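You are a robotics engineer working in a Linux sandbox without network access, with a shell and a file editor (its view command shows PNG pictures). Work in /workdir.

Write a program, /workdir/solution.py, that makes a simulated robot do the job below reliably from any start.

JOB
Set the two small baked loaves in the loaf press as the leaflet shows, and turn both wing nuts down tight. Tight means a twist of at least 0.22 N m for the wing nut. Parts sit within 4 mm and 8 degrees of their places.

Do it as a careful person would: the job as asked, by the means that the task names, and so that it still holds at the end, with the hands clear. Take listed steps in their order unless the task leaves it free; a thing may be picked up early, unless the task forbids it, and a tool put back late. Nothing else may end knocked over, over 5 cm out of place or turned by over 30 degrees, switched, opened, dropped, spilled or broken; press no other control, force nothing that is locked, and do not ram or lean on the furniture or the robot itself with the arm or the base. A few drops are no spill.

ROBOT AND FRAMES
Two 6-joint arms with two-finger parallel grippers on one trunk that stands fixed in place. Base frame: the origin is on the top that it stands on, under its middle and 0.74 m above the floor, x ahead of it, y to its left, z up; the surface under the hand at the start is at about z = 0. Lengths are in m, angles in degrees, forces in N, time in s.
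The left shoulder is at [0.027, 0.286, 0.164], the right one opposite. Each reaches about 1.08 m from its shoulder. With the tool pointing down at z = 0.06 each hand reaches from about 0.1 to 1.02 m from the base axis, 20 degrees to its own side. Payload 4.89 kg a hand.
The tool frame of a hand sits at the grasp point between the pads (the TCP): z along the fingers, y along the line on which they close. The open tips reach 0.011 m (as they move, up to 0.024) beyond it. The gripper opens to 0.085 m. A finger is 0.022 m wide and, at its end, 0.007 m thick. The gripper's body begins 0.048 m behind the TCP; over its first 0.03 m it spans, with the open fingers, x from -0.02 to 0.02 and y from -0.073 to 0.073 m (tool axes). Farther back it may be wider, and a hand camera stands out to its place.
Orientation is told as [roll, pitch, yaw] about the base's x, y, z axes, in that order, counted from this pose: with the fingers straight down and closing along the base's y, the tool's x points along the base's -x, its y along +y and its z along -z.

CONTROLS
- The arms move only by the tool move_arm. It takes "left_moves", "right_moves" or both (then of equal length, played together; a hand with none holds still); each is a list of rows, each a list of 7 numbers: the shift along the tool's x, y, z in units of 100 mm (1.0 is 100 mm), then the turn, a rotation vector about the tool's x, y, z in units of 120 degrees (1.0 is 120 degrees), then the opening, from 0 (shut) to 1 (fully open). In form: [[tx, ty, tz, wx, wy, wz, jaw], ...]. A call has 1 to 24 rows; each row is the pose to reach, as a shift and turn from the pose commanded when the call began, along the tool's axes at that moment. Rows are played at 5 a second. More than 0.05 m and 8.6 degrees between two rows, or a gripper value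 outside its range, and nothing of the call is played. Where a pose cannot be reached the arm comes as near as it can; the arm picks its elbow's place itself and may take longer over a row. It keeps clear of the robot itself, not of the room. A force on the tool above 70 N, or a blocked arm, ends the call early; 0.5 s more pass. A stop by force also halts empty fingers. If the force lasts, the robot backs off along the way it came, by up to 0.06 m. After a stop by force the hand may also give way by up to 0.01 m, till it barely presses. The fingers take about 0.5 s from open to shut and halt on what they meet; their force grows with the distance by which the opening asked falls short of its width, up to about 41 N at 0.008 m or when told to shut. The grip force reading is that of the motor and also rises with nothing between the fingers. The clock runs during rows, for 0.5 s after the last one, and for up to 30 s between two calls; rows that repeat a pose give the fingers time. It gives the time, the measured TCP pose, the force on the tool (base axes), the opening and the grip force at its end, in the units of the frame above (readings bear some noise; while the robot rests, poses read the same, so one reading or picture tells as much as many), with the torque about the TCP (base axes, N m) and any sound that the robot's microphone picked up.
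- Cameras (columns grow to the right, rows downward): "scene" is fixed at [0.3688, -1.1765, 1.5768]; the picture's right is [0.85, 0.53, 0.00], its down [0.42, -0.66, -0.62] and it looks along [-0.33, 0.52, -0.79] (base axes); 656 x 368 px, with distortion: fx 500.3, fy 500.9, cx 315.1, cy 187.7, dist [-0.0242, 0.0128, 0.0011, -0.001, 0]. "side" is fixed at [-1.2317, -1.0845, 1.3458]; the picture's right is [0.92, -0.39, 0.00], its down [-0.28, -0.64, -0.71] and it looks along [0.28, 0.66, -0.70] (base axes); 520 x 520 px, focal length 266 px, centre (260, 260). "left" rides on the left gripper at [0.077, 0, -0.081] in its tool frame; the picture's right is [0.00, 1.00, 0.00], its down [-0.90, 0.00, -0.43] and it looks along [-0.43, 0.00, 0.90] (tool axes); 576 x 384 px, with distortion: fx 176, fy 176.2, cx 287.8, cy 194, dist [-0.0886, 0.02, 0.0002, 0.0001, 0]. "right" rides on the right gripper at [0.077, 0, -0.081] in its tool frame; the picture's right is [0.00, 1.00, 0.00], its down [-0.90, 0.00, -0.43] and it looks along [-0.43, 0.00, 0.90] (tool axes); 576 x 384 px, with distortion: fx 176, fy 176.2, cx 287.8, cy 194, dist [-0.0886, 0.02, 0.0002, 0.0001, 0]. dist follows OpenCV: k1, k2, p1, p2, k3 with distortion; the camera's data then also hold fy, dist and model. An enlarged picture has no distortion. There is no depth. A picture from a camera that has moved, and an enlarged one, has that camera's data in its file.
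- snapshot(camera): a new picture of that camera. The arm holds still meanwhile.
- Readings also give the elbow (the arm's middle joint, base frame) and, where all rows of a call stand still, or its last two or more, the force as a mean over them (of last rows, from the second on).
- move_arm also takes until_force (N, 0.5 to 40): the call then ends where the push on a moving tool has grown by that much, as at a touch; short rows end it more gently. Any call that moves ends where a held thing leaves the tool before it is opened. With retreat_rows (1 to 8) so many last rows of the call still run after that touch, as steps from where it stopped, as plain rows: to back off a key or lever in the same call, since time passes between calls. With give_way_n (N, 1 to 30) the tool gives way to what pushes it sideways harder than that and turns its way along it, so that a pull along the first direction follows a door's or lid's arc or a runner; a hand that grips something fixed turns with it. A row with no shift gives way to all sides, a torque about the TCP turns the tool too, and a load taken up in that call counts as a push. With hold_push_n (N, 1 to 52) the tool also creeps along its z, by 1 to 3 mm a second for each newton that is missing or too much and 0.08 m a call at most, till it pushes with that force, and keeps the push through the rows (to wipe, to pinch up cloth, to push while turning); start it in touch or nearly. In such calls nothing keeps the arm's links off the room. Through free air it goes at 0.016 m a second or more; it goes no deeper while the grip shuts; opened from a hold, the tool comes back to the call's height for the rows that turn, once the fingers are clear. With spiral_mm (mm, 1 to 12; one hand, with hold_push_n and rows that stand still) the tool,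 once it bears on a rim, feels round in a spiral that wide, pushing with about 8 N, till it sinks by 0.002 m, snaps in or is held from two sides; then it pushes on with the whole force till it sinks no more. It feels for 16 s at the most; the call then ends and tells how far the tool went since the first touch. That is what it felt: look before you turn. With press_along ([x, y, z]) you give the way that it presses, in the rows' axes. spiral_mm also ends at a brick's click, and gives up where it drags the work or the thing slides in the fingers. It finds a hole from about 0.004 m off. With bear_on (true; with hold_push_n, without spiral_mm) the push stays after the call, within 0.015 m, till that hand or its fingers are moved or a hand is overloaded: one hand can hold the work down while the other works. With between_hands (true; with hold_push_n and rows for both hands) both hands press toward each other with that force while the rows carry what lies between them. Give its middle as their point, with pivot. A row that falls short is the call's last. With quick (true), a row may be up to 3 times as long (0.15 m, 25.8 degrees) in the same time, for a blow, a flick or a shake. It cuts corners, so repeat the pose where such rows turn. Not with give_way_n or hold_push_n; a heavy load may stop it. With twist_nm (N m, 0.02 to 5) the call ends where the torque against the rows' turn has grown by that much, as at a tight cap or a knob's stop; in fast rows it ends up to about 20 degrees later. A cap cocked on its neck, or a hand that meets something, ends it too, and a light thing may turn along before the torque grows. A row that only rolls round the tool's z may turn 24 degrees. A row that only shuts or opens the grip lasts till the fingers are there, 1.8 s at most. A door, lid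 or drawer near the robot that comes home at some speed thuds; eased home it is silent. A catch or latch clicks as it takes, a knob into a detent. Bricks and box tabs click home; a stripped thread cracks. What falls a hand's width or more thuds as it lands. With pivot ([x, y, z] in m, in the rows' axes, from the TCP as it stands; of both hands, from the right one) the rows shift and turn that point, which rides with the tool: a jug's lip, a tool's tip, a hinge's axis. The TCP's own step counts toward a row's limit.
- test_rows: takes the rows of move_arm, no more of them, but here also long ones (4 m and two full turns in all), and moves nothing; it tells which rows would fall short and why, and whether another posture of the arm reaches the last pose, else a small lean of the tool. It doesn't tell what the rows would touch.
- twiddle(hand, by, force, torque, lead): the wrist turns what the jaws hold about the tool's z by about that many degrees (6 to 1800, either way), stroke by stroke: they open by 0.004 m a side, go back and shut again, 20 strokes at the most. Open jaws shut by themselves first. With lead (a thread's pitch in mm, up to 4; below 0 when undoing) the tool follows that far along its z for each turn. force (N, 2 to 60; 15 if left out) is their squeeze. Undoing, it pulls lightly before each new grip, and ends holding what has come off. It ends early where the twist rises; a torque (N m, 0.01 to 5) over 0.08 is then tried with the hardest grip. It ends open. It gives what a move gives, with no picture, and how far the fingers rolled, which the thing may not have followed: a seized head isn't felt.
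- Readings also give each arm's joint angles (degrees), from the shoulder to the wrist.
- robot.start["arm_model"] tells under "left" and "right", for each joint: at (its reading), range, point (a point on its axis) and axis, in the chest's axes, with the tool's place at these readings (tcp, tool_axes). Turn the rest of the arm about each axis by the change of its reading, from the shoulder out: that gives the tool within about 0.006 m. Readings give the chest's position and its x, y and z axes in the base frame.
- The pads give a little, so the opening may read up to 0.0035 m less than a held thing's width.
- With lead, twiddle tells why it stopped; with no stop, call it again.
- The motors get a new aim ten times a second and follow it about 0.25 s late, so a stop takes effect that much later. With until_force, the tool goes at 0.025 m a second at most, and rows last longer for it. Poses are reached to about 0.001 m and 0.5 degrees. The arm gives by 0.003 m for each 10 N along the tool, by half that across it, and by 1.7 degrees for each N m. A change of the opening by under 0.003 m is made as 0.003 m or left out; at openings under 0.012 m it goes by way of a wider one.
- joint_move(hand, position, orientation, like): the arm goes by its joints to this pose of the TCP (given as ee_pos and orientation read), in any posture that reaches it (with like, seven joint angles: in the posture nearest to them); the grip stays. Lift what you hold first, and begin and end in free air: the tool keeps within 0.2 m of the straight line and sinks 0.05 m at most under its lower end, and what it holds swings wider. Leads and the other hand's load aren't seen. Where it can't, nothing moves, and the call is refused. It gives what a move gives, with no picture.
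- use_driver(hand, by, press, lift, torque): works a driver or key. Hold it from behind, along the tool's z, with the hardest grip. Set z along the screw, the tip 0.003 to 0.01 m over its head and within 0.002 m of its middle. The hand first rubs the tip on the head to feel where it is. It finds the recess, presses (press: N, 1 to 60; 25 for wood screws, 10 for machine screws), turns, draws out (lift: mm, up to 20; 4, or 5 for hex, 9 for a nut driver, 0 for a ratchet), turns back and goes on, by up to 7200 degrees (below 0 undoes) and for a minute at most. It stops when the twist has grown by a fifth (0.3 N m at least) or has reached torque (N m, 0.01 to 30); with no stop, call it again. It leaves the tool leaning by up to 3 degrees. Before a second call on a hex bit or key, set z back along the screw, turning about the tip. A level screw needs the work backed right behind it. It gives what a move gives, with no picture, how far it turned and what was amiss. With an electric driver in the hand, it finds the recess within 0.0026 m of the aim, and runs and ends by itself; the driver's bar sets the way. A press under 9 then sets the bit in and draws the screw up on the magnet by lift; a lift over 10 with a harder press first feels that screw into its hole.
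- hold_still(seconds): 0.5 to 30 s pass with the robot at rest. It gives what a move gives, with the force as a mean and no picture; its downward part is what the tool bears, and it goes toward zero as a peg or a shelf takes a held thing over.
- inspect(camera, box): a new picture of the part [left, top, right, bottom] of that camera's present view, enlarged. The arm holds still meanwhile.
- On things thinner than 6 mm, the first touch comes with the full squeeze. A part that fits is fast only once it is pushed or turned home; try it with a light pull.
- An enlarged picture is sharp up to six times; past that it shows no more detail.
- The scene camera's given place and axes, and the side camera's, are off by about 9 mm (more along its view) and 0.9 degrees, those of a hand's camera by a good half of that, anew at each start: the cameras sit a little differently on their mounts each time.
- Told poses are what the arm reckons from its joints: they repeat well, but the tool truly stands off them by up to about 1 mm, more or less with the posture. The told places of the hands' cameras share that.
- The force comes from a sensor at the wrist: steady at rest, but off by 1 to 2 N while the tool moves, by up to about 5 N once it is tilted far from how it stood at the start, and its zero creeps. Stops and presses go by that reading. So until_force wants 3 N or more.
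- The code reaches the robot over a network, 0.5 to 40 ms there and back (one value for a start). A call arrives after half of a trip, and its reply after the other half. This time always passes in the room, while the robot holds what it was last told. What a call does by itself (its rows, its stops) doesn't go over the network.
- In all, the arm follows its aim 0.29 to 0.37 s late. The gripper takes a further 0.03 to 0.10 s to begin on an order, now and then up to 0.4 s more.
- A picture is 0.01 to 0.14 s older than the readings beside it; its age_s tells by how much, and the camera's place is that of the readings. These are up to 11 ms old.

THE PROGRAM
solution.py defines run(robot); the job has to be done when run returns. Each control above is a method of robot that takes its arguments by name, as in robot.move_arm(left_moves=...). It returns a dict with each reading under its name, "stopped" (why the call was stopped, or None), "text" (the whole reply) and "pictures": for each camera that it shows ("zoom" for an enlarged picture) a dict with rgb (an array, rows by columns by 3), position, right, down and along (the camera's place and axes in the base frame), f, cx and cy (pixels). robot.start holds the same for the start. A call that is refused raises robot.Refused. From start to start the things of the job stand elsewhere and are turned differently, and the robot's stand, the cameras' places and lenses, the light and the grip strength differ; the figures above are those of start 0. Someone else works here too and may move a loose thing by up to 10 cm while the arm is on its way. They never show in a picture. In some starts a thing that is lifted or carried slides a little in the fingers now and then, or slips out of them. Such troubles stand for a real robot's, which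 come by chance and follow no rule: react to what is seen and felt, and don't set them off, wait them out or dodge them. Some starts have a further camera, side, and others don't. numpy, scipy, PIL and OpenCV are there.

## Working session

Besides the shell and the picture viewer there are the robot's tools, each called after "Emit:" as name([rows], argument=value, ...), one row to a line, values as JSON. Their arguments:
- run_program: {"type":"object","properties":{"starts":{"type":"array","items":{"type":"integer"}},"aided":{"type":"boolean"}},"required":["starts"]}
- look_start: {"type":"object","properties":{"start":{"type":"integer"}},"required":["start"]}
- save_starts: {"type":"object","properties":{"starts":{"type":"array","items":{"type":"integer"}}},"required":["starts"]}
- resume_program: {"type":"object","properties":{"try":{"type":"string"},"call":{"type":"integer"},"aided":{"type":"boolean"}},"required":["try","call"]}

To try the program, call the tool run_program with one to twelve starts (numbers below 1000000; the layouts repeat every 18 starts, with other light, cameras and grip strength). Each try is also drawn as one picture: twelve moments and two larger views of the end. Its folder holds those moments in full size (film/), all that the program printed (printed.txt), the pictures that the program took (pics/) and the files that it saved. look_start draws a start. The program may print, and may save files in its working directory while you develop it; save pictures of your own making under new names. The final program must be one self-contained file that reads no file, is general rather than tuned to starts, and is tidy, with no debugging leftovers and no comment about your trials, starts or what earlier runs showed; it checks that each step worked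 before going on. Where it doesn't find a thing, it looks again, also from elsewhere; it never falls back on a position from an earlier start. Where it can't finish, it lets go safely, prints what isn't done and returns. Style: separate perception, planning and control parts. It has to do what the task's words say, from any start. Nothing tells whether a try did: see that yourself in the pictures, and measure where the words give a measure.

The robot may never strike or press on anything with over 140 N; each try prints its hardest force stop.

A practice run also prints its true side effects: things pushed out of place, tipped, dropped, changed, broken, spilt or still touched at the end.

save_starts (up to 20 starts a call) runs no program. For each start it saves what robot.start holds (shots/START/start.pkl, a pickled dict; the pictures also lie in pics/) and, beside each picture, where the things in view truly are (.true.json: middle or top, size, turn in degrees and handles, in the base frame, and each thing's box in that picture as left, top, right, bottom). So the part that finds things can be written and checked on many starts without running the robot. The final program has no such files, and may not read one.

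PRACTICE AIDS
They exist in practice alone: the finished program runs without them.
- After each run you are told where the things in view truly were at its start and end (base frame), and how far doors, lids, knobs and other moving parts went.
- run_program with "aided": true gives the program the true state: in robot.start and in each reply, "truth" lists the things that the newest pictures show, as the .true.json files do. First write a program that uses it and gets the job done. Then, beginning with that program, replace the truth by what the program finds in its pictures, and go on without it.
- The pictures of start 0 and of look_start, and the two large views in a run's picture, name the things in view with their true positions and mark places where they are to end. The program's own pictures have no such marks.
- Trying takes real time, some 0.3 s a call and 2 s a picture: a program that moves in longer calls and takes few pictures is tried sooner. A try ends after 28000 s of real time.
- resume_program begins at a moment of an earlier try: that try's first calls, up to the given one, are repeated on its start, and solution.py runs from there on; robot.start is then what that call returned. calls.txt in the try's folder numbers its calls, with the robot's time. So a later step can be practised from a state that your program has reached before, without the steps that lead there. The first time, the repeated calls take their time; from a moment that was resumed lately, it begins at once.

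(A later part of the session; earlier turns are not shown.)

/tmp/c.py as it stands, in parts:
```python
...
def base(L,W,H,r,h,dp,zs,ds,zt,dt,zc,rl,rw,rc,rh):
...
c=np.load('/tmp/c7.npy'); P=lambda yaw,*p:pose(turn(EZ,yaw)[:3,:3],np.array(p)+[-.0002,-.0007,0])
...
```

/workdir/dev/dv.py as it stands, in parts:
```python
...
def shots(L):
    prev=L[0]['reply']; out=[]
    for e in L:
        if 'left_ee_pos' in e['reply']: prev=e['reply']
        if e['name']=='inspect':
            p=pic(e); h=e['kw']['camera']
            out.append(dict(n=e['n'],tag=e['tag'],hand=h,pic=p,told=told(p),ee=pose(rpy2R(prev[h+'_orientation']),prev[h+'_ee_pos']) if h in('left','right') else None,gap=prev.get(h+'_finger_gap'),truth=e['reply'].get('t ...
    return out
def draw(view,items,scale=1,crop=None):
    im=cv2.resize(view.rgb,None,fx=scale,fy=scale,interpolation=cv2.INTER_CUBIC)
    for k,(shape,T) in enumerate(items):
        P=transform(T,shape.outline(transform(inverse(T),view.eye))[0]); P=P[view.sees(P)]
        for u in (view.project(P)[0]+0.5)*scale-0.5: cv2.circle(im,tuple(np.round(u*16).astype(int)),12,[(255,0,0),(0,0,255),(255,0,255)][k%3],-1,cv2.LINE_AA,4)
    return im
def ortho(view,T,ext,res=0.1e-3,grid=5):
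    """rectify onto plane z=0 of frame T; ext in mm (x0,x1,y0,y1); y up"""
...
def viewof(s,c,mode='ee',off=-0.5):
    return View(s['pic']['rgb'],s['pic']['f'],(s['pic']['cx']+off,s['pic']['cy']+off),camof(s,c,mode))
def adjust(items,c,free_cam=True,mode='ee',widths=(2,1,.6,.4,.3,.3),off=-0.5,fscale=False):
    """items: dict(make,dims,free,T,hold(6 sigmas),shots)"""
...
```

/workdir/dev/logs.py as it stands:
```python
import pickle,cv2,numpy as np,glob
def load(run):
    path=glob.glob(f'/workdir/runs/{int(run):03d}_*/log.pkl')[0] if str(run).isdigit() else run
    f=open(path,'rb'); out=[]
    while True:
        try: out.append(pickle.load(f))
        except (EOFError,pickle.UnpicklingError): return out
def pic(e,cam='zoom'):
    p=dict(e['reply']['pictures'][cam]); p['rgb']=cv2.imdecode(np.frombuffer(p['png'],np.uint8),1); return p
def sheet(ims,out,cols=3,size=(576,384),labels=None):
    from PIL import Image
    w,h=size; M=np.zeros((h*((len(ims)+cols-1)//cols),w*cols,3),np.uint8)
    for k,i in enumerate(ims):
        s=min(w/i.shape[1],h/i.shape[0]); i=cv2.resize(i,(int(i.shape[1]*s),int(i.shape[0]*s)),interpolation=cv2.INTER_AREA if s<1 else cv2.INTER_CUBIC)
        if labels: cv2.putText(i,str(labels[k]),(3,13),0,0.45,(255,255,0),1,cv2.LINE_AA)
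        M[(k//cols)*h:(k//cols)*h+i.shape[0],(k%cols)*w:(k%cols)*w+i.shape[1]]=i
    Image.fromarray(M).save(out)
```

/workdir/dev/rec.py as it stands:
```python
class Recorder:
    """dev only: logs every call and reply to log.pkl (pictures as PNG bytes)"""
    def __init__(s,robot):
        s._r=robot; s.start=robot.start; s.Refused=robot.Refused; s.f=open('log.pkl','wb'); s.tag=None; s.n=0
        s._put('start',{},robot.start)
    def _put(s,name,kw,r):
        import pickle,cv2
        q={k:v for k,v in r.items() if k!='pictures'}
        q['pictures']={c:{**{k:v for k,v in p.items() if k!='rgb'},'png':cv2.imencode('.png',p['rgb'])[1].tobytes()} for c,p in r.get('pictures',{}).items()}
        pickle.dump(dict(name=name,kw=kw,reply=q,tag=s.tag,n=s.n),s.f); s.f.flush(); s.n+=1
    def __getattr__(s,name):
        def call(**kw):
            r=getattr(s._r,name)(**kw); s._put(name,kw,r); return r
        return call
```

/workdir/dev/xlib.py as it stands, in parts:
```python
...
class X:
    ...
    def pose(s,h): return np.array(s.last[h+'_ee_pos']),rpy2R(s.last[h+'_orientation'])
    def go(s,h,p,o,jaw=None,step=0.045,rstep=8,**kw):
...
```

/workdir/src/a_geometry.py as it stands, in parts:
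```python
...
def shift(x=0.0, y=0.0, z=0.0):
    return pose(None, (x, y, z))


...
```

View /tmp/a.png

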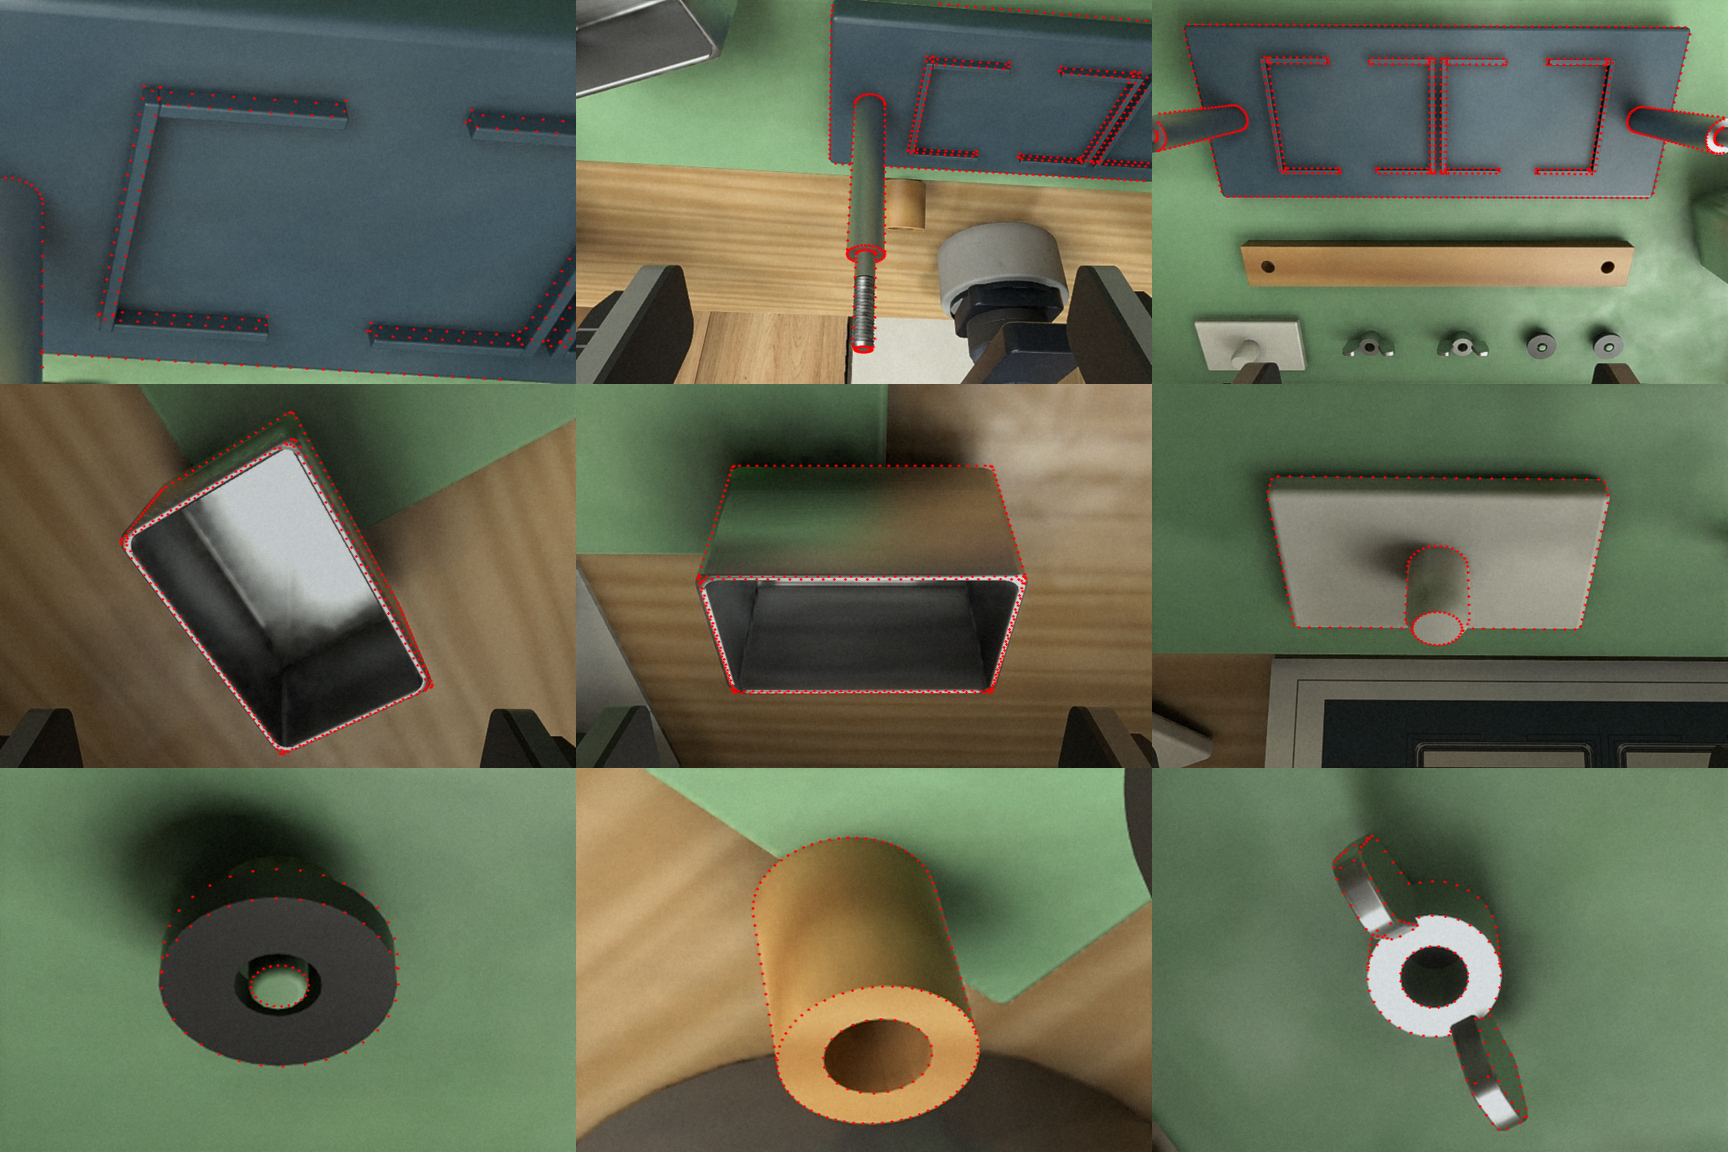

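```bash
cd /workdir; python3 - <<'E'
s=open('/tmp/c.py').read()
head=s[:s.index('items=[')]
open('/tmp/head.py','w').write(head)
open('/tmp/c.py','w').write(head+'''
items=[dict(make=base,dims=dict(L=290,W=100,H=18,r=2,h=125,dp=15,zs=100,ds=7.8,zt=136.5,dt=5.7,zc=134.5,rl=95,rw=61,rc=53,rh=22),free='L W H r rl rw rc rh'.split(),hold=hz,T=P(-90,0.195,-0.005,0.012),shots=tg('cal','post','ridge','stud')),
 dict(make=plate,dims=dict(L=83,W=49,H=7,r=1.5,d=16,zc=25,dt=12,zt=29),free='H r zc'.split(),hold=hz,T=P(90,.373,-.16,.012),shots=tg('plate'))]
adjust(items,c,False,widths=(.6,.4,.3,.3))
it=items[0]; v=viewof(it['shots'][16],c)
ims=[draw(v,[(base(**it['dims']),it['T'])],1.5)]
TM=P(90,.406,.327,.012)
for k in (0,2,3): ims.append(ortho(viewof(tg('mould')[k],c),TM@shift(z=.054),(-52,52,-35,35),.12e-3,5))
sheet(ims,'/tmp/a.png',2,(866,583))
''')
E
python3 /tmp/c.py
```

```text
cam [ 0.6726 -2.1916  4.2877] [-0.1993  0.2772 -0.168 ] [ 0. -0.  0.]
base [194.5627  -5.644   12.0016] -89.97 {'L': 290.29, 'W': 99.77, 'H': 18.72, 'r': 4.05, 'h': 125, 'dp': 15, 'zs': 100, 'ds': 7.8, 'zt': 136.5, 'dt': 5.7, 'zc': 134.5, 'rl': 94.25, 'rw': 60.13, 'rc': 52.11, 'rh': 22.3} [0.63 0.63 0.6  0.61 0.61 0.61 0.6  0.61 0.58 0.6  0.61 0.6  0.6  0.56 0.54 0.57 0.52 0.62 0.54 0.45]
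plate [ 372.8426 -160.5225   12.    ] 90.09 {'L': 83, 'W': 49, 'H': 7.93, 'r': 1.68, 'd': 16, 'zc': 25.41, 'dt': 12, 'zt': 29} [0.62 0.62 0.63 0.75 0.65]
```

View /tmp/a.png

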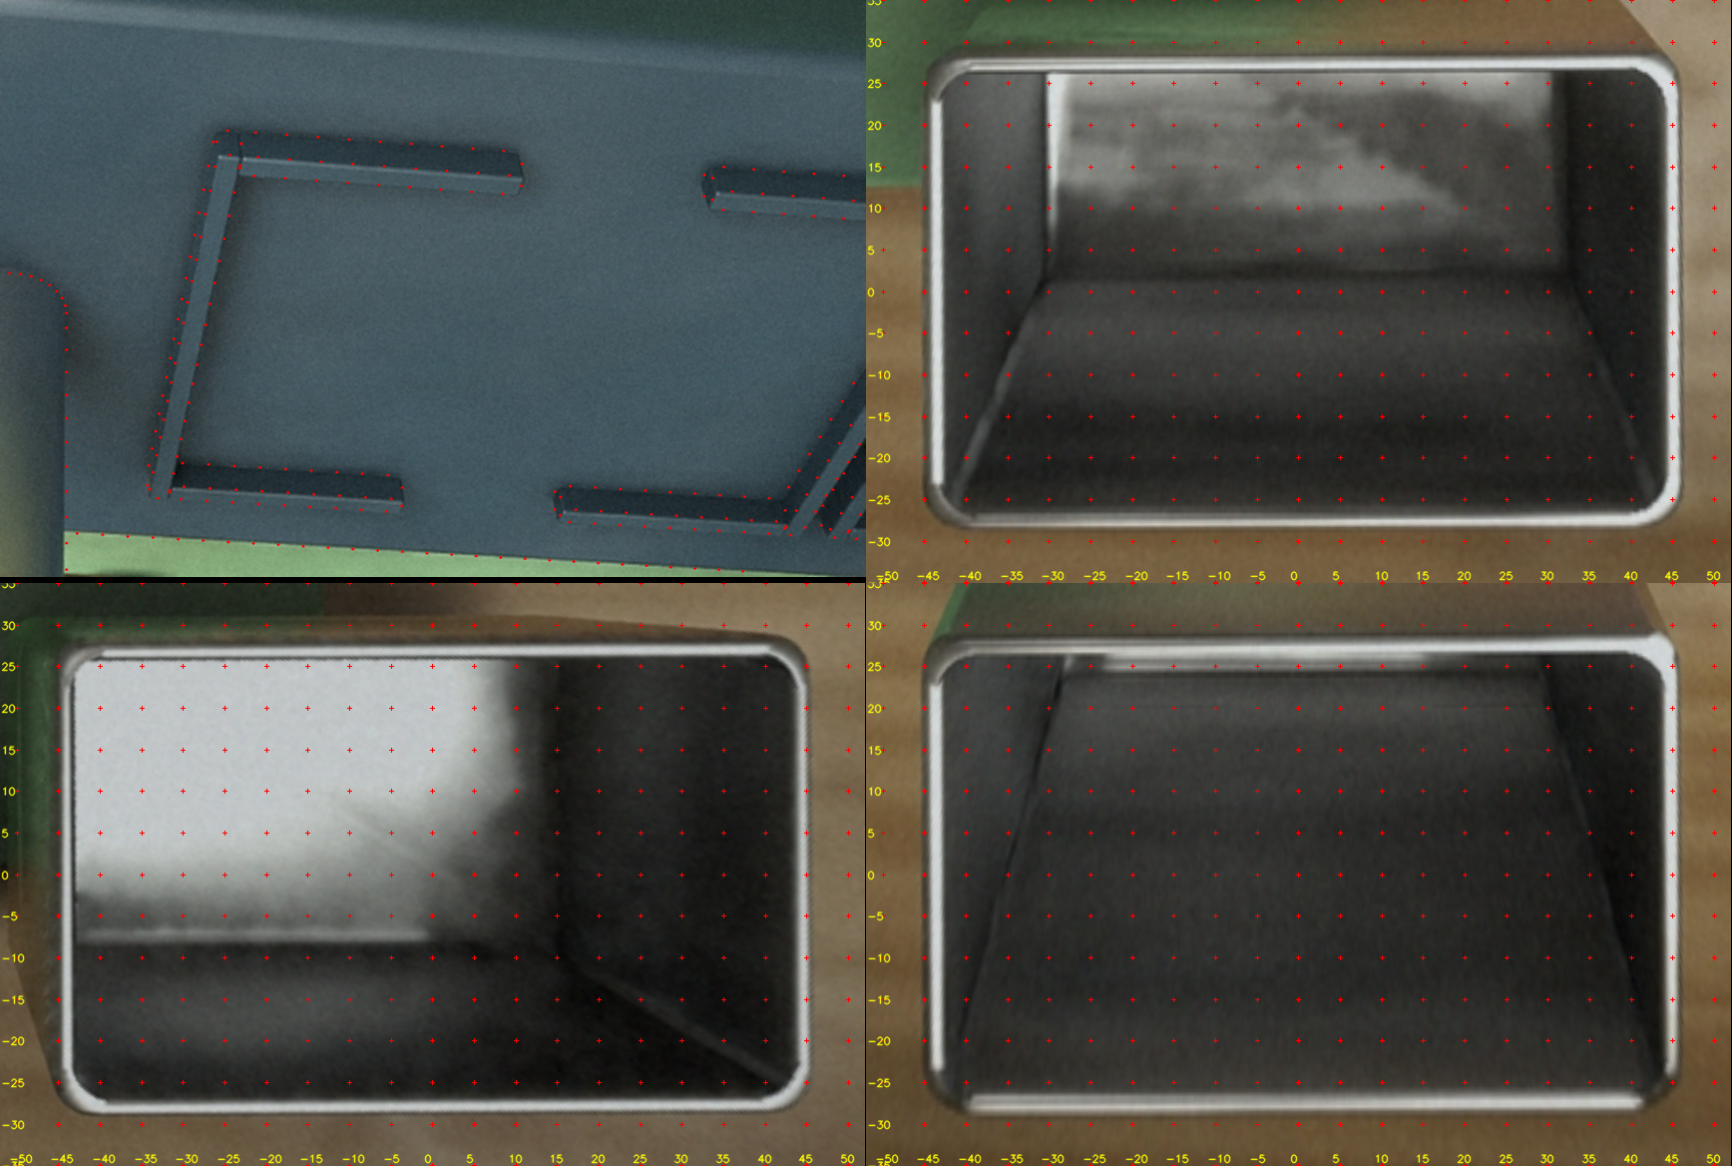

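```bash
cd /workdir
cat >> dev/xlib.py <<'E'
    def rel(s,h,d=(0,0,0),w=(0,0,0),n=1,jaw=None,rest=0,say=True,**kw):
        """world-frame shift/turn from the commanded pose"""
        if jaw is not None: s.jaw[h]=jaw
        R=s.pose(h)[1]; d=R.T@np.array(d,float); w=R.T@np.array(w,float)
        rows=[[*(d*min(k,n)/n*10),*(w*min(k,n)/n/120),s.jaw[h]] for k in range(1,n+1+rest)]
        s.last=s.r.move_arm(**{h+'_moves':[[float(v) for v in r] for r in rows]},**kw)
        if say: s.show(h,'rel')
        return s.last
    def show(s,h,t=''):
        l=s.last; extra={k:v for k,v in l.items() if not(k.startswith(('left','right','chest')) or k in('t','text','pictures','truth','stopped'))}
        print(t,l['t'],l[h+'_ee_pos'],l[h+'_orientation'],'F',l[h+'_contact_force'],'T',l[h+'_ft_torque'],'gap',l[h+'_finger_gap'],l[h+'_grip_force'],l['stopped'] or '',extra or '')
    def still(s,h,t=0.6): s.last=s.r.hold_still(seconds=t); s.show(h,'still')
    def tip(s,gap): return 0.011+np.sqrt(.0575**2-(gap/2-.0057)**2)-.044
    def truth(s,h,name):
        r=s.r.snapshot(camera='scene'); return [(t['centre'],t['yaw'],t['tilt']) for t in r['truth'] if name in t['name']]
E
cat > dev/e4.py <<'E'
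def run(robot):
    robot=Recorder(robot); x=X(robot)
    x.go('right',[0.35,-0.5,0.33],[0,0,0])
    h='left'
    x.go(h,[0.33,0.1,0.25],[0,0,0]); x.still(h)
    for ax in range(3):
        P=[]
        for sgn in [1]*7+[-1]*7:
            x.rel(h,np.eye(3)[ax]*0.0002*sgn,rest=1,say=False); P.append(x.last[h+'_ee_pos']+x.last[h+'_orientation'])
        print('axis',ax,np.round((np.array(P)-P[0])[:,:3].T*1000,1).tolist())
    P=[]
    for sgn in [1]*7+[-1]*7:
        x.rel(h,w=[0,0,0.1*sgn],rest=1,say=False); P.append(x.last[h+'_orientation'][2])
    print('yaw',P)
    # bar
    x.go(h,[0.297,0.015,0.10],[0,0,-90],jaw=0.6); x.go(h,[0.297,0.015,0.038],[0,0,-90]); x.still(h)
    x.rel(h,jaw=0); x.go(h,[0.297,0.015,0.19],[0,0,-90]); x.still(h); print(x.truth(h,'bar'))
    robot.tag='heldbar'; robot.inspect(camera=h,box=[0,0,576,384])
    x.go(h,[0.195,0.015,0.185],[0,0,-90]); x.go(h,[0.195,0.015,0.18],[0,0,-90]); x.still(h); robot.inspect(camera=h,box=[0,0,576,384])
    x.rel(h,[0,0,-0.05],n=10,until_force=6); x.still(h);print(x.truth(h,'bar'))
    x.rel(h,jaw=0.55); x.rel(h,[0,0,0.08],n=3); print(x.truth(h,'bar'))
    # washer
    x.go(h,[0.37,0.135,0.2],[0,0,-90],jaw=0.45); x.go(h,[0.37,0.135,0.07],[0,0,-90]); x.go(h,[0.37,0.135,0.040],[0,0,-90]);x.still(h)
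    x.rel(h,jaw=0); x.go(h,[0.37,0.135,0.2],[0,0,-90]); x.go(h,[0.195,0.12,0.2],[0,0,-90]);x.go(h,[0.195,0.12,0.19],[0,0,-90]); x.still(h)
    robot.tag='heldwasher'; robot.inspect(camera=h,box=[225,170,350,254])
    x.rel(h,[0,0,-0.038],n=10,until_force=5); x.still(h)
    x.rel(h,jaw=0.45); x.rel(h,[0,0,0.06],n=3); print(x.truth(h,'washer'))
    # nut by the wing tips
    x.go(h,[0.37,0.015,0.2],[0,0,0],jaw=0.62); x.go(h,[0.37,0.015,0.07],[0,0,0]); x.go(h,[0.37,0.015,0.040],[0,0,0]);x.still(h)
    x.rel(h,jaw=0); x.go(h,[0.37,0.015,0.2],[0,0,0]); x.go(h,[0.195,0.12,0.2],[0,0,0]);x.go(h,[0.195,0.12,0.19],[0,0,0]); x.still(h)
    robot.tag='heldnut'; robot.inspect(camera=h,box=[205,160,370,270])
    x.rel(h,[0,0,-0.025],n=10,until_force=5); x.still(h); robot.inspect(camera=h,box=[205,160,370,270]); print(x.truth(h,'nut'))
    for k in range(2):
        x.rel(h,w=[0,0,-90],n=8,hold_push_n=5); print(x.last['text'].split('chest axes')[1])
    robot.inspect(camera=h,box=[205,160,370,270])
    x.rel(h,[0,0,0.002],n=2,until_force=5)
    x.rel(h,[0,0,0.002],n=2,until_force=5)
    x.rel(h,jaw=0.62); x.rel(h,w=[0,0,180],n=8); robot.inspect(camera=h,box=[205,160,370,270]); print(x.truth(h,'nut'))
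    x.last=robot.twiddle(hand=h,by=720,force=15,torque=0.3,lead=1.25); x.show(h,'twiddle'); print(x.last['text']); robot.inspect(camera=h,box=[205,160,370,270]);print(x.truth(h,'nut'))
    # loaf
    h='right'
    x.go(h,[0.35,-0.326,0.15],[0,0,64]); x.go(h,[0.35,-0.326,0.058],[0,0,64]); x.still(h)
    for g in (0.049,0.0475,0.047,0.046,0.045,0.044):
        x.rel(h,jaw=0.06/0.085,say=False); x.rel(h,jaw=g/0.085); x.rel(h,[0,0,0.01],n=2); x.still(h); print(g,x.truth(h,'loaf')); x.rel(h,[0,0,-0.01],n=2,say=False)
    x.rel(h,jaw=0.8); x.rel(h,[0,0,0.1],n=3)
E
cat dev/xlib.py dev/rec.py dev/e4.py > solution.py
```

```text
(no output)
```

Emit:
run_program(starts=[7], aided=true)

```text
start 7: the program ran to its end; ended at 216 s after 159 calls; force stops 0; side effects: none; picture: runs/005_start7/film.png
truly, at the start (base frame, m): press base middle [0.195, -0.005, 0.08], turned -90.0 degrees; press bar middle [0.297, -0.005, 0.019], turned -90.0 degrees; press mould middle [0.406, 0.327, 0.039], turned 90.0 degrees; small baked loaf middle [0.35, -0.326, 0.032], turned 64.0 degrees; pressing plate middle [0.373, -0.16, 0.027], turned -90.0 degrees; wooden spacer middle [0.152, 0.334, 0.027], turned -136.0 degrees; black washer middle [0.37, 0.135, 0.022], turned -90.0 degrees; press mould middle [0.258, 0.228, 0.039], turned -66.0 degrees; small baked loaf middle [0.145, -0.243, 0.032], turned 137.0 degrees; pressing plate middle [0.462, -0.289, 0.021], turned -144.0 degrees; wooden spacer middle [0.093, 0.092, 0.02], turned -85.0 degrees; black washer middle [0.37, 0.08, 0.022], turned -90.0 degrees; wing nut middle [0.37, 0.015, 0.023], turned -90.0 degrees; wing nut middle [0.37, -0.061, 0.023], turned -90.0 degrees; loaf press leaflet middle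 [0.525, -0.005, 0.133], turned -90.0 degrees; green board middle [0.265, -0.005, 0.013], turned -90.0 degrees
truly, at the end (base frame, m): press base middle [0.195, -0.005, 0.08], turned -90.0 degrees; press bar middle [0.196, -0.006, 0.13], turned -90.0 degrees; press mould middle [0.406, 0.327, 0.039], turned 90.0 degrees; small baked loaf middle [0.35, -0.326, 0.032], turned 64.0 degrees; pressing plate middle [0.373, -0.16, 0.027], turned -90.0 degrees; wooden spacer middle [0.152, 0.334, 0.027], turned -136.0 degrees; black washer middle [0.194, 0.12, 0.139], turned 12.0 degrees; press mould middle [0.258, 0.228, 0.039], turned -66.0 degrees; small baked loaf middle [0.145, -0.243, 0.032], turned 137.0 degrees; pressing plate middle [0.462, -0.289, 0.021], turned -144.0 degrees; wooden spacer middle [0.093, 0.092, 0.02], turned -85.0 degrees; black washer middle [0.37, 0.08, 0.022], turned -90.0 degrees; wing nut middle [0.195, 0.12, 0.151], turned 90.0 degrees; wing nut middle [0.37, -0.061, 0.023], turned -90.0 degrees; green board middle [0.265, -0.005, 0.013], turned -90.0 degrees; loaf press leaflet middle [0.525, -0.005, 0.133], turned -90.0 degrees
0, 0.2, 1.3] T [0.01, 0.03, -0.01] gap 0.0464 1.6  {'head pan, tilt': [-2.0, 65.5]}
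rel 199.5 [0.3503, -0.3263, 0.0678] [0.1, 0.0, 63.9] F [-0.3, 0.0, 0.2] T [0.0, -0.02, -0.03] gap 0.0456 0.1 stopped in row 2 (right hand): the held thing left the tool; the commanded pose is now the measured one {'head pan, tilt': [-2.0, 65.5], 'stopped in row 2 (right hand)': 'the held thing left the tool; the commanded pose is now the measured one'}
still 200.6 [0.3504, -0.3263, 0.0678] [0.1, 0.0, 63.9] F [0.0, -0.3, 0.2] T [0.01, -0.03, -0.03] gap 0.0456 0.1  {'head pan, tilt': [-2.0, 65.5]}
0.046 [([0.35, -0.326, 0.032], 64.0, 0), ([0.145, -0.243, 0.032], 137.0, 0), ([0.525, -0.005, 0.133], -90.0, 0)]
rel 204.3 [0.3495, -0.326, 0.0593] [0.2, 0.0, 63.9] F [-0.1, 0.1, 2.0] T [0.04, -0.02, -0.02] gap 0.0461 1.8  {'head pan, tilt': [-2.0, 65.5]}
rel 205.2 [0.351, -0.326, 0.0669] [0.1, 0.0, 63.9] F [-0.5, 0.5, -0.6] T [-0.01, 0.04, -0.02] gap 0.0456 0.8 stopped in row 2 (right hand): the held thing left the tool; the commanded pose is now the measured one {'head pan, tilt': [-2.0, 65.5], 'stopped in row 2 (right hand)': 'the held thing left the tool; the commanded pose is now the measured one'}
still 206.3 [0.351, -0.326, 0.0671] [0.1, 0.0, 63.9] F [0.1, 0.3, 0.1] T [-0.03, 0.02, -0.05] gap 0.0456 1.6  {'head pan, tilt': [-2.0, 65.5]}
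0.045 [([0.35, -0.326, 0.032], 64.0, 0), ([0.145, -0.243, 0.032], 137.0, 0), ([0.525, -0.005, 0.133], -90.0, 0)]
rel 209.6 [0.3506, -0.326, 0.0573] [0.2, 0.0, 63.9] F [-0.4, -0.3, 2.0] T [0.04, -0.07, -0.01] gap 0.0449 1.8  {'head pan, tilt': [-2.0, 65.5]}
rel 211.0 [0.3505, -0.3261, 0.0667] [0.2, 0.0, 63.9] F [-0.1, -0.1, -1.5] T [0.02, -0.02, -0.02] gap 0.0449 1.2 stopped in row 2 (right hand): the held thing left the tool; the commanded pose is now the measured one {'head pan, tilt': [-2.0, 65.5], 'stopped in row 2 (right hand)': 'the held thing left the tool; the commanded pose is now the measured one'}
still 212.1 [0.3505, -0.3261, 0.0662] [0.2, 0.0, 63.9] F [-0.2, 0.0, -1.6] T [0.01, -0.02, -0.02] gap 0.0449 0.8  {'head pan, tilt': [-2.0, 65.5]}
0.044 [([0.35, -0.326, 0.034], 64.0, 0), ([0.145, -0.243, 0.032], 137.0, 0), ([0.525, -0.005, 0.133], -90.0, 0)]
rel 214.3 [0.3507, -0.3261, 0.0564] [0.2, 0.0, 63.9] F [-0.1, -0.1, 0.5] T [0.01, -0.01, -0.01] gap 0.0683 0.1  {'head pan, tilt': [-2.0, 65.5]}
rel 215.6 [0.3501, -0.3261, 0.1569] [0.1, 0.0, 63.9] F [0.1, 0.1, 0.1] T [0.0, 0.02, -0.02] gap 0.0683 0.0  {'head pan, tilt': [-2.0, 65.5]}
```

```bash
cd /workdir; sed "s/{'head pan, tilt': \[-2.0, 65.5\]}//; s/'head pan, tilt': \[-2.0, 65.5\], //" runs/005_start7/printed.txt | grep -v "^go\|^right\|^left\|^chest\|^head\|^$" | head -62 | cut -c1-420; cat > /tmp/c.py <<'E'
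exec(open('/workdir/dev/dv.py').read())
A=shots(load(5)); sheet([s['pic']['rgb'] for s in A],'/tmp/a.png',4,(480,320),[(s['n'],s['tag']) for s in A])
E
python3 /tmp/c.py
```

```text
still 4.8 [0.3301, 0.1004, 0.25] [-0.1, -0.1, 0.0] F [0.2, -0.2, 0.2] T [0.03, 0.01, 0.0] gap 0.0852 0.0  
axis 0 [[0.0, 0.0, 0.0, 0.0, 0.9, 0.9, 0.9, 0.9, 0.9, 0.9, -0.1, 0.0, 0.0, -0.1], [0.0, 0.0, 0.0, 0.0, -0.1, -0.1, -0.1, -0.1, -0.1, -0.1, 0.1, 0.1, 0.1, 0.1], [0.0, 0.0, 0.0, 0.0, -0.2, -0.2, -0.2, -0.2, -0.2, -0.2, -0.3, -0.3, -0.3, -0.3]]
axis 1 [[0.0, 0.1, 0.1, 0.1, 0.1, 0.1, 0.1, 0.1, 0.1, 0.1, -0.1, -0.1, -0.1, -0.1], [0.0, 0.0, 0.0, 0.0, 0.8, 0.8, 0.8, 0.8, 0.8, 0.8, -0.1, 0.0, 0.0, 0.0], [0.0, 0.0, 0.0, 0.0, 0.3, 0.3, 0.3, 0.3, 0.3, 0.3, 0.2, 0.2, 0.2, 0.2]]
axis 2 [[0.0, 0.0, 0.0, 0.0, 0.0, 0.0, 0.2, 0.2, 0.3, 0.3, 0.3, 0.3, 0.3, 0.0], [0.0, -0.2, -0.3, -0.2, -0.3, -0.2, -0.1, -0.1, -0.2, -0.1, -0.2, -0.2, -0.2, -0.1], [0.0, 1.0, 0.9, 0.9, 0.9, 0.9, 1.9, 1.9, 0.5, 0.6, 0.6, 0.6, 0.6, 0.1]]
yaw [0.0, 0.0, 0.0, 0.5, 0.5, 0.5, 0.5, 0.5, 0.5, 0.5, 0.5, 0.5, 0.0, 0.0]
still 71.6 [0.2971, 0.0153, 0.0378] [-0.1, 0.3, -89.9] F [-0.1, -0.1, 0.8] T [0.01, -0.02, 0.03] gap 0.0512 0.1  
rel 73.4 [0.2971, 0.0153, 0.0379] [0.0, 0.3, -89.9] F [-0.4, 0.1, 2.0] T [0.17, -0.02, 0.1] gap 0.032 28.1  
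still 76.0 [0.2966, 0.0153, 0.1897] [0.1, 0.2, -89.9] F [0.0, 0.0, -1.4] T [0.03, 0.02, 0.0] gap 0.032 28.8  
[([0.297, -0.005, 0.171], -90.0, 0)]
still 79.3 [0.1953, 0.0143, 0.1808] [-0.1, -0.2, -89.9] F [0.0, -0.2, -0.5] T [0.03, -0.02, 0.0] gap 0.032 29.1  
rel 81.7 [0.1954, 0.0147, 0.1482] [-0.1, -0.2, -89.8] F [-0.1, -0.4, 0.2] T [-0.07, -0.03, 0.03] gap 0.032 28.4 stopped in row 9 (left hand): the force on the tool changed by as much as was asked; the commanded pose now lies on the row's line, as far along as the tool got {'stopped in row 9 (left hand)': "the force on the tool changed by as much as was asked; the commanded pose now lies on the row's line, as far alon
still 82.8 [0.1954, 0.0147, 0.1483] [-0.1, -0.2, -89.8] F [-0.1, -0.2, 0.1] T [0.01, -0.03, 0.01] gap 0.032 28.8  
[([0.196, -0.006, 0.13], -90.0, 0)]
rel 83.9 [0.1954, 0.0147, 0.1482] [-0.1, -0.2, -89.8] F [-0.1, -0.3, 0.9] T [0.04, -0.01, 0.01] gap 0.0473 0.1  
rel 85.2 [0.1951, 0.0151, 0.2286] [-0.1, -0.3, -89.8] F [-0.2, -0.3, -0.6] T [0.04, -0.02, 0.01] gap 0.0473 0.0  
[([0.196, -0.006, 0.13], -90.0, 0)]
still 90.2 [0.3695, 0.1351, 0.0395] [-0.1, -0.1, -90.2] F [-0.2, -0.5, 0.4] T [0.06, -0.04, 0.04] gap 0.0384 0.1  
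rel 91.3 [0.3695, 0.1351, 0.0395] [-0.1, -0.1, -90.2] F [0.0, -0.2, 0.9] T [0.02, -0.01, 0.04] gap 0.024 28.2  
still 96.5 [0.1946, 0.1205, 0.1902] [-0.1, -0.2, -90.1] F [0.1, -0.2, 0.6] T [0.04, 0.02, 0.02] gap 0.024 29.3  
rel 99.0 [0.1945, 0.1199, 0.1607] [-0.1, -0.2, -90.1] F [0.1, -0.5, 1.5] T [0.07, -0.03, 0.02] gap 0.024 28.6 stopped in row 10 (left hand): the force on the tool changed by as much as was asked; the commanded pose now lies on the row's line, as far along as the tool got {'stopped in row 10 (left hand)': "the force on the tool changed by as much as was asked; the commanded pose now lies on the row's line, as far alon
still 100.1 [0.1944, 0.1199, 0.1607] [-0.1, -0.2, -90.1] F [-0.3, -0.4, 0.9] T [0.04, -0.06, 0.02] gap 0.024 28.5  
rel 101.2 [0.1944, 0.1199, 0.1607] [-0.1, -0.2, -90.1] F [0.0, -0.2, 0.7] T [0.02, -0.01, 0.02] gap 0.0388 0.0  
rel 102.5 [0.1945, 0.12, 0.2206] [0.0, -0.2, -90.1] F [0.2, -0.3, 0.0] T [0.01, 0.02, 0.0] gap 0.0388 0.1  
[([0.195, 0.12, 0.139], -90.0, 0), ([0.37, 0.08, 0.022], -90.0, 0)]
still 109.0 [0.3702, 0.0151, 0.0397] [0.1, 0.1, 0.3] F [0.2, -0.4, 0.8] T [0.04, 0.01, -0.03] gap 0.0529 0.1  
rel 110.8 [0.3703, 0.0151, 0.0397] [0.1, 0.1, 0.3] F [0.4, -0.6, 0.5] T [0.08, 0.04, -0.02] gap 0.042 29.1  
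still 116.0 [0.1957, 0.1197, 0.1904] [0.0, 0.0, 0.3] F [0.1, -0.3, 0.3] T [0.04, -0.01, 0.02] gap 0.042 28.5  
rel 118.7 [0.1957, 0.1197, 0.1679] [0.0, 0.0, 0.3] F [0.0, -0.3, 1.7] T [-0.01, -0.02, 0.03] gap 0.042 29.3 stopped in row 10 (left hand): the force on the tool changed by as much as was asked; the commanded pose now lies on the row's line, as far along as the tool got {'stopped in row 10 (left hand)': "the force on the tool changed by as much as was asked; the commanded pose now lies on the row's line, as far along 
still 119.8 [0.1958, 0.1197, 0.168] [0.0, 0.0, 0.3] F [0.1, 0.2, 1.5] T [-0.02, 0.02, 0.01] gap 0.042 29.2  
[([0.195, 0.12, 0.151], -90.0, 1), ([0.37, -0.061, 0.023], -90.0, 0)]
rel 122.3 [0.1955, 0.1195, 0.1678] [-0.2, -0.1, -90.0] F [-0.7, -0.2, 6.3] T [0.04, 0.0, 0.01] gap 0.042 28.6  
: [[1.0, 0.0, 0.0], [0.0, 1.0, 0.0], [0.0, 0.0, 1.0]]
rel 124.6 [0.195, 0.1201, 0.1679] [-0.2, 0.0, -179.9] F [-0.5, -1.3, 3.8] T [0.0, 0.02, 0.02] gap 0.042 28.3  
: [[1.0, 0.0, 0.0], [0.0, 1.0, 0.0], [0.0, 0.0, 1.0]]
rel 125.7 [0.195, 0.1202, 0.1685] [-0.3, 0.0, -179.9] F [-0.5, -0.4, -0.4] T [0.0, 0.01, -0.01] gap 0.042 28.9  
rel 126.8 [0.1955, 0.12, 0.1702] [-0.2, -0.2, -179.8] F [-3.0, -1.0, -1.4] T [-0.01, 0.06, -0.03] gap 0.042 28.8  
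rel 127.9 [0.1959, 0.1199, 0.1705] [-0.2, -0.2, -179.8] F [0.0, -0.1, 0.1] T [0.0, -0.02, -0.01] gap 0.0529 0.1  
rel 130.2 [0.1955, 0.1203, 0.1705] [0.0, -0.5, 0.1] F [0.2, 0.0, 0.4] T [-0.01, 0.03, 0.02] gap 0.0529 0.0  
[([0.195, 0.12, 0.151], 90.0, 0), ([0.37, -0.061, 0.023], -90.0, 0)]
twiddle 174.7 [0.1945, 0.12, 0.1706] [0.0, 0.4, -179.6] F [0.2, -0.4, 0.3] T [0.03, 0.01, 0.0] gap 0.0627 0.1  {'fingers rolled': 720.0, 'strokes': 5}
t: 174.7
fingers rolled: 720.0
strokes: 5
[([0.195, 0.12, 0.151], 90.0, 0), ([0.37, -0.061, 0.023], -90.0, 0)]
still 179.7 [0.3499, -0.326, 0.0581] [0.1, 0.0, 64.0] F [0.1, 0.0, 0.5] T [0.01, 0.03, -0.01] gap 0.0852 0.1  
rel 181.9 [0.3499, -0.326, 0.058] [0.1, 0.0, 63.9] F [0.0, -0.3, 0.4] T [0.05, 0.01, -0.01] gap 0.0491 0.0  
rel 183.0 [0.3501, -0.326, 0.0679] [0.0, 0.0, 63.9] F [0.0, -0.2, -0.1] T [0.04, 0.01, -0.02] gap 0.0491 0.1  
still 184.1 [0.3501, -0.326, 0.068] [0.1, 0.0, 63.9] F [0.1, 0.0, -0.1] T [0.02, 0.02, -0.02] gap 0.0491 0.0  
0.049 [([0.35, -0.326, 0.032], 64.0, 0), ([0.145, -0.243, 0.032], 137.0, 0), ([0.525, -0.005, 0.133], -90.0, 0)]
rel 187.5 [0.35, -0.326, 0.0581] [0.1, 0.0, 63.9] F [0.1, -0.2, 0.3] T [0.04, 0.01, -0.01] gap 0.0479 0.0  
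rel 188.6 [0.3499, -0.326, 0.0678] [0.1, 0.0, 63.9] F [-0.1, -0.1, 0.0] T [0.01, -0.02, -0.01] gap 0.0479 0.1  
still 189.7 [0.3498, -0.326, 0.0678] [0.1, 0.0, 63.9] F [-0.1, -0.1, 0.2] T [0.02, -0.02, -0.02] gap 0.0479 0.0  
0.0475 [([0.35, -0.326, 0.032], 64.0, 0), ([0.145, -0.243, 0.032], 137.0, 0), ([0.525, -0.005, 0.133], -90.0, 0)]
rel 193.0 [0.3506, -0.326, 0.0581] [0.1, 0.0, 63.9] F [-0.4, 0.1, 0.9] T [0.02, 0.01, 0.0] gap 0.0473 0.5  
rel 194.1 [0.3505, -0.326, 0.0681] [0.1, 0.0, 63.9] F [0.1, -0.2, 0.1] T [0.03, 0.02, -0.01] gap 0.0473 0.2  
still 195.2 [0.3503, -0.326, 0.068] [0.1, 0.0, 63.9] F [0.2, -0.1, 0.1] T [0.02, 0.03, -0.02] gap 0.0473 0.0  
0.047 [([0.351, -0.326, 0.032], 64.0, 0), ([0.145, -0.243, 0.032], 137.0, 0), ([0.525, -0.005, 0.133], -90.0, 0)]
rel 198.5 [0.3502, -0.3259, 0.0585] [0.2, 0.0, 63.9] F [0.0, 0.2, 1.3] T [0.01, 0.03, -0.01] gap 0.0464 1.6  
rel 199.5 [0.3503, -0.3263, 0.0678] [0.1, 0.0, 63.9] F [-0.3, 0.0, 0.2] T [0.0, -0.02, -0.03] gap 0.0456 0.1 stopped in row 2 (right hand): the held thing left the tool; the commanded pose is now the measured one {'stopped in row 2 (right hand)': 'the held thing left the tool; the commanded pose is now the measured one'}
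still 200.6 [0.3504, -0.3263, 0.0678] [0.1, 0.0, 63.9] F [0.0, -0.3, 0.2] T [0.01, -0.03, -0.03] gap 0.0456 0.1  
0.046 [([0.35, -0.326, 0.032], 64.0, 0), ([0.145, -0.243, 0.032], 137.0, 0), ([0.525, -0.005, 0.133], -90.0, 0)]
rel 204.3 [0.3495, -0.326, 0.0593] [0.2, 0.0, 63.9] F [-0.1, 0.1, 2.0] T [0.04, -0.02, -0.02] gap 0.0461 1.8  
```

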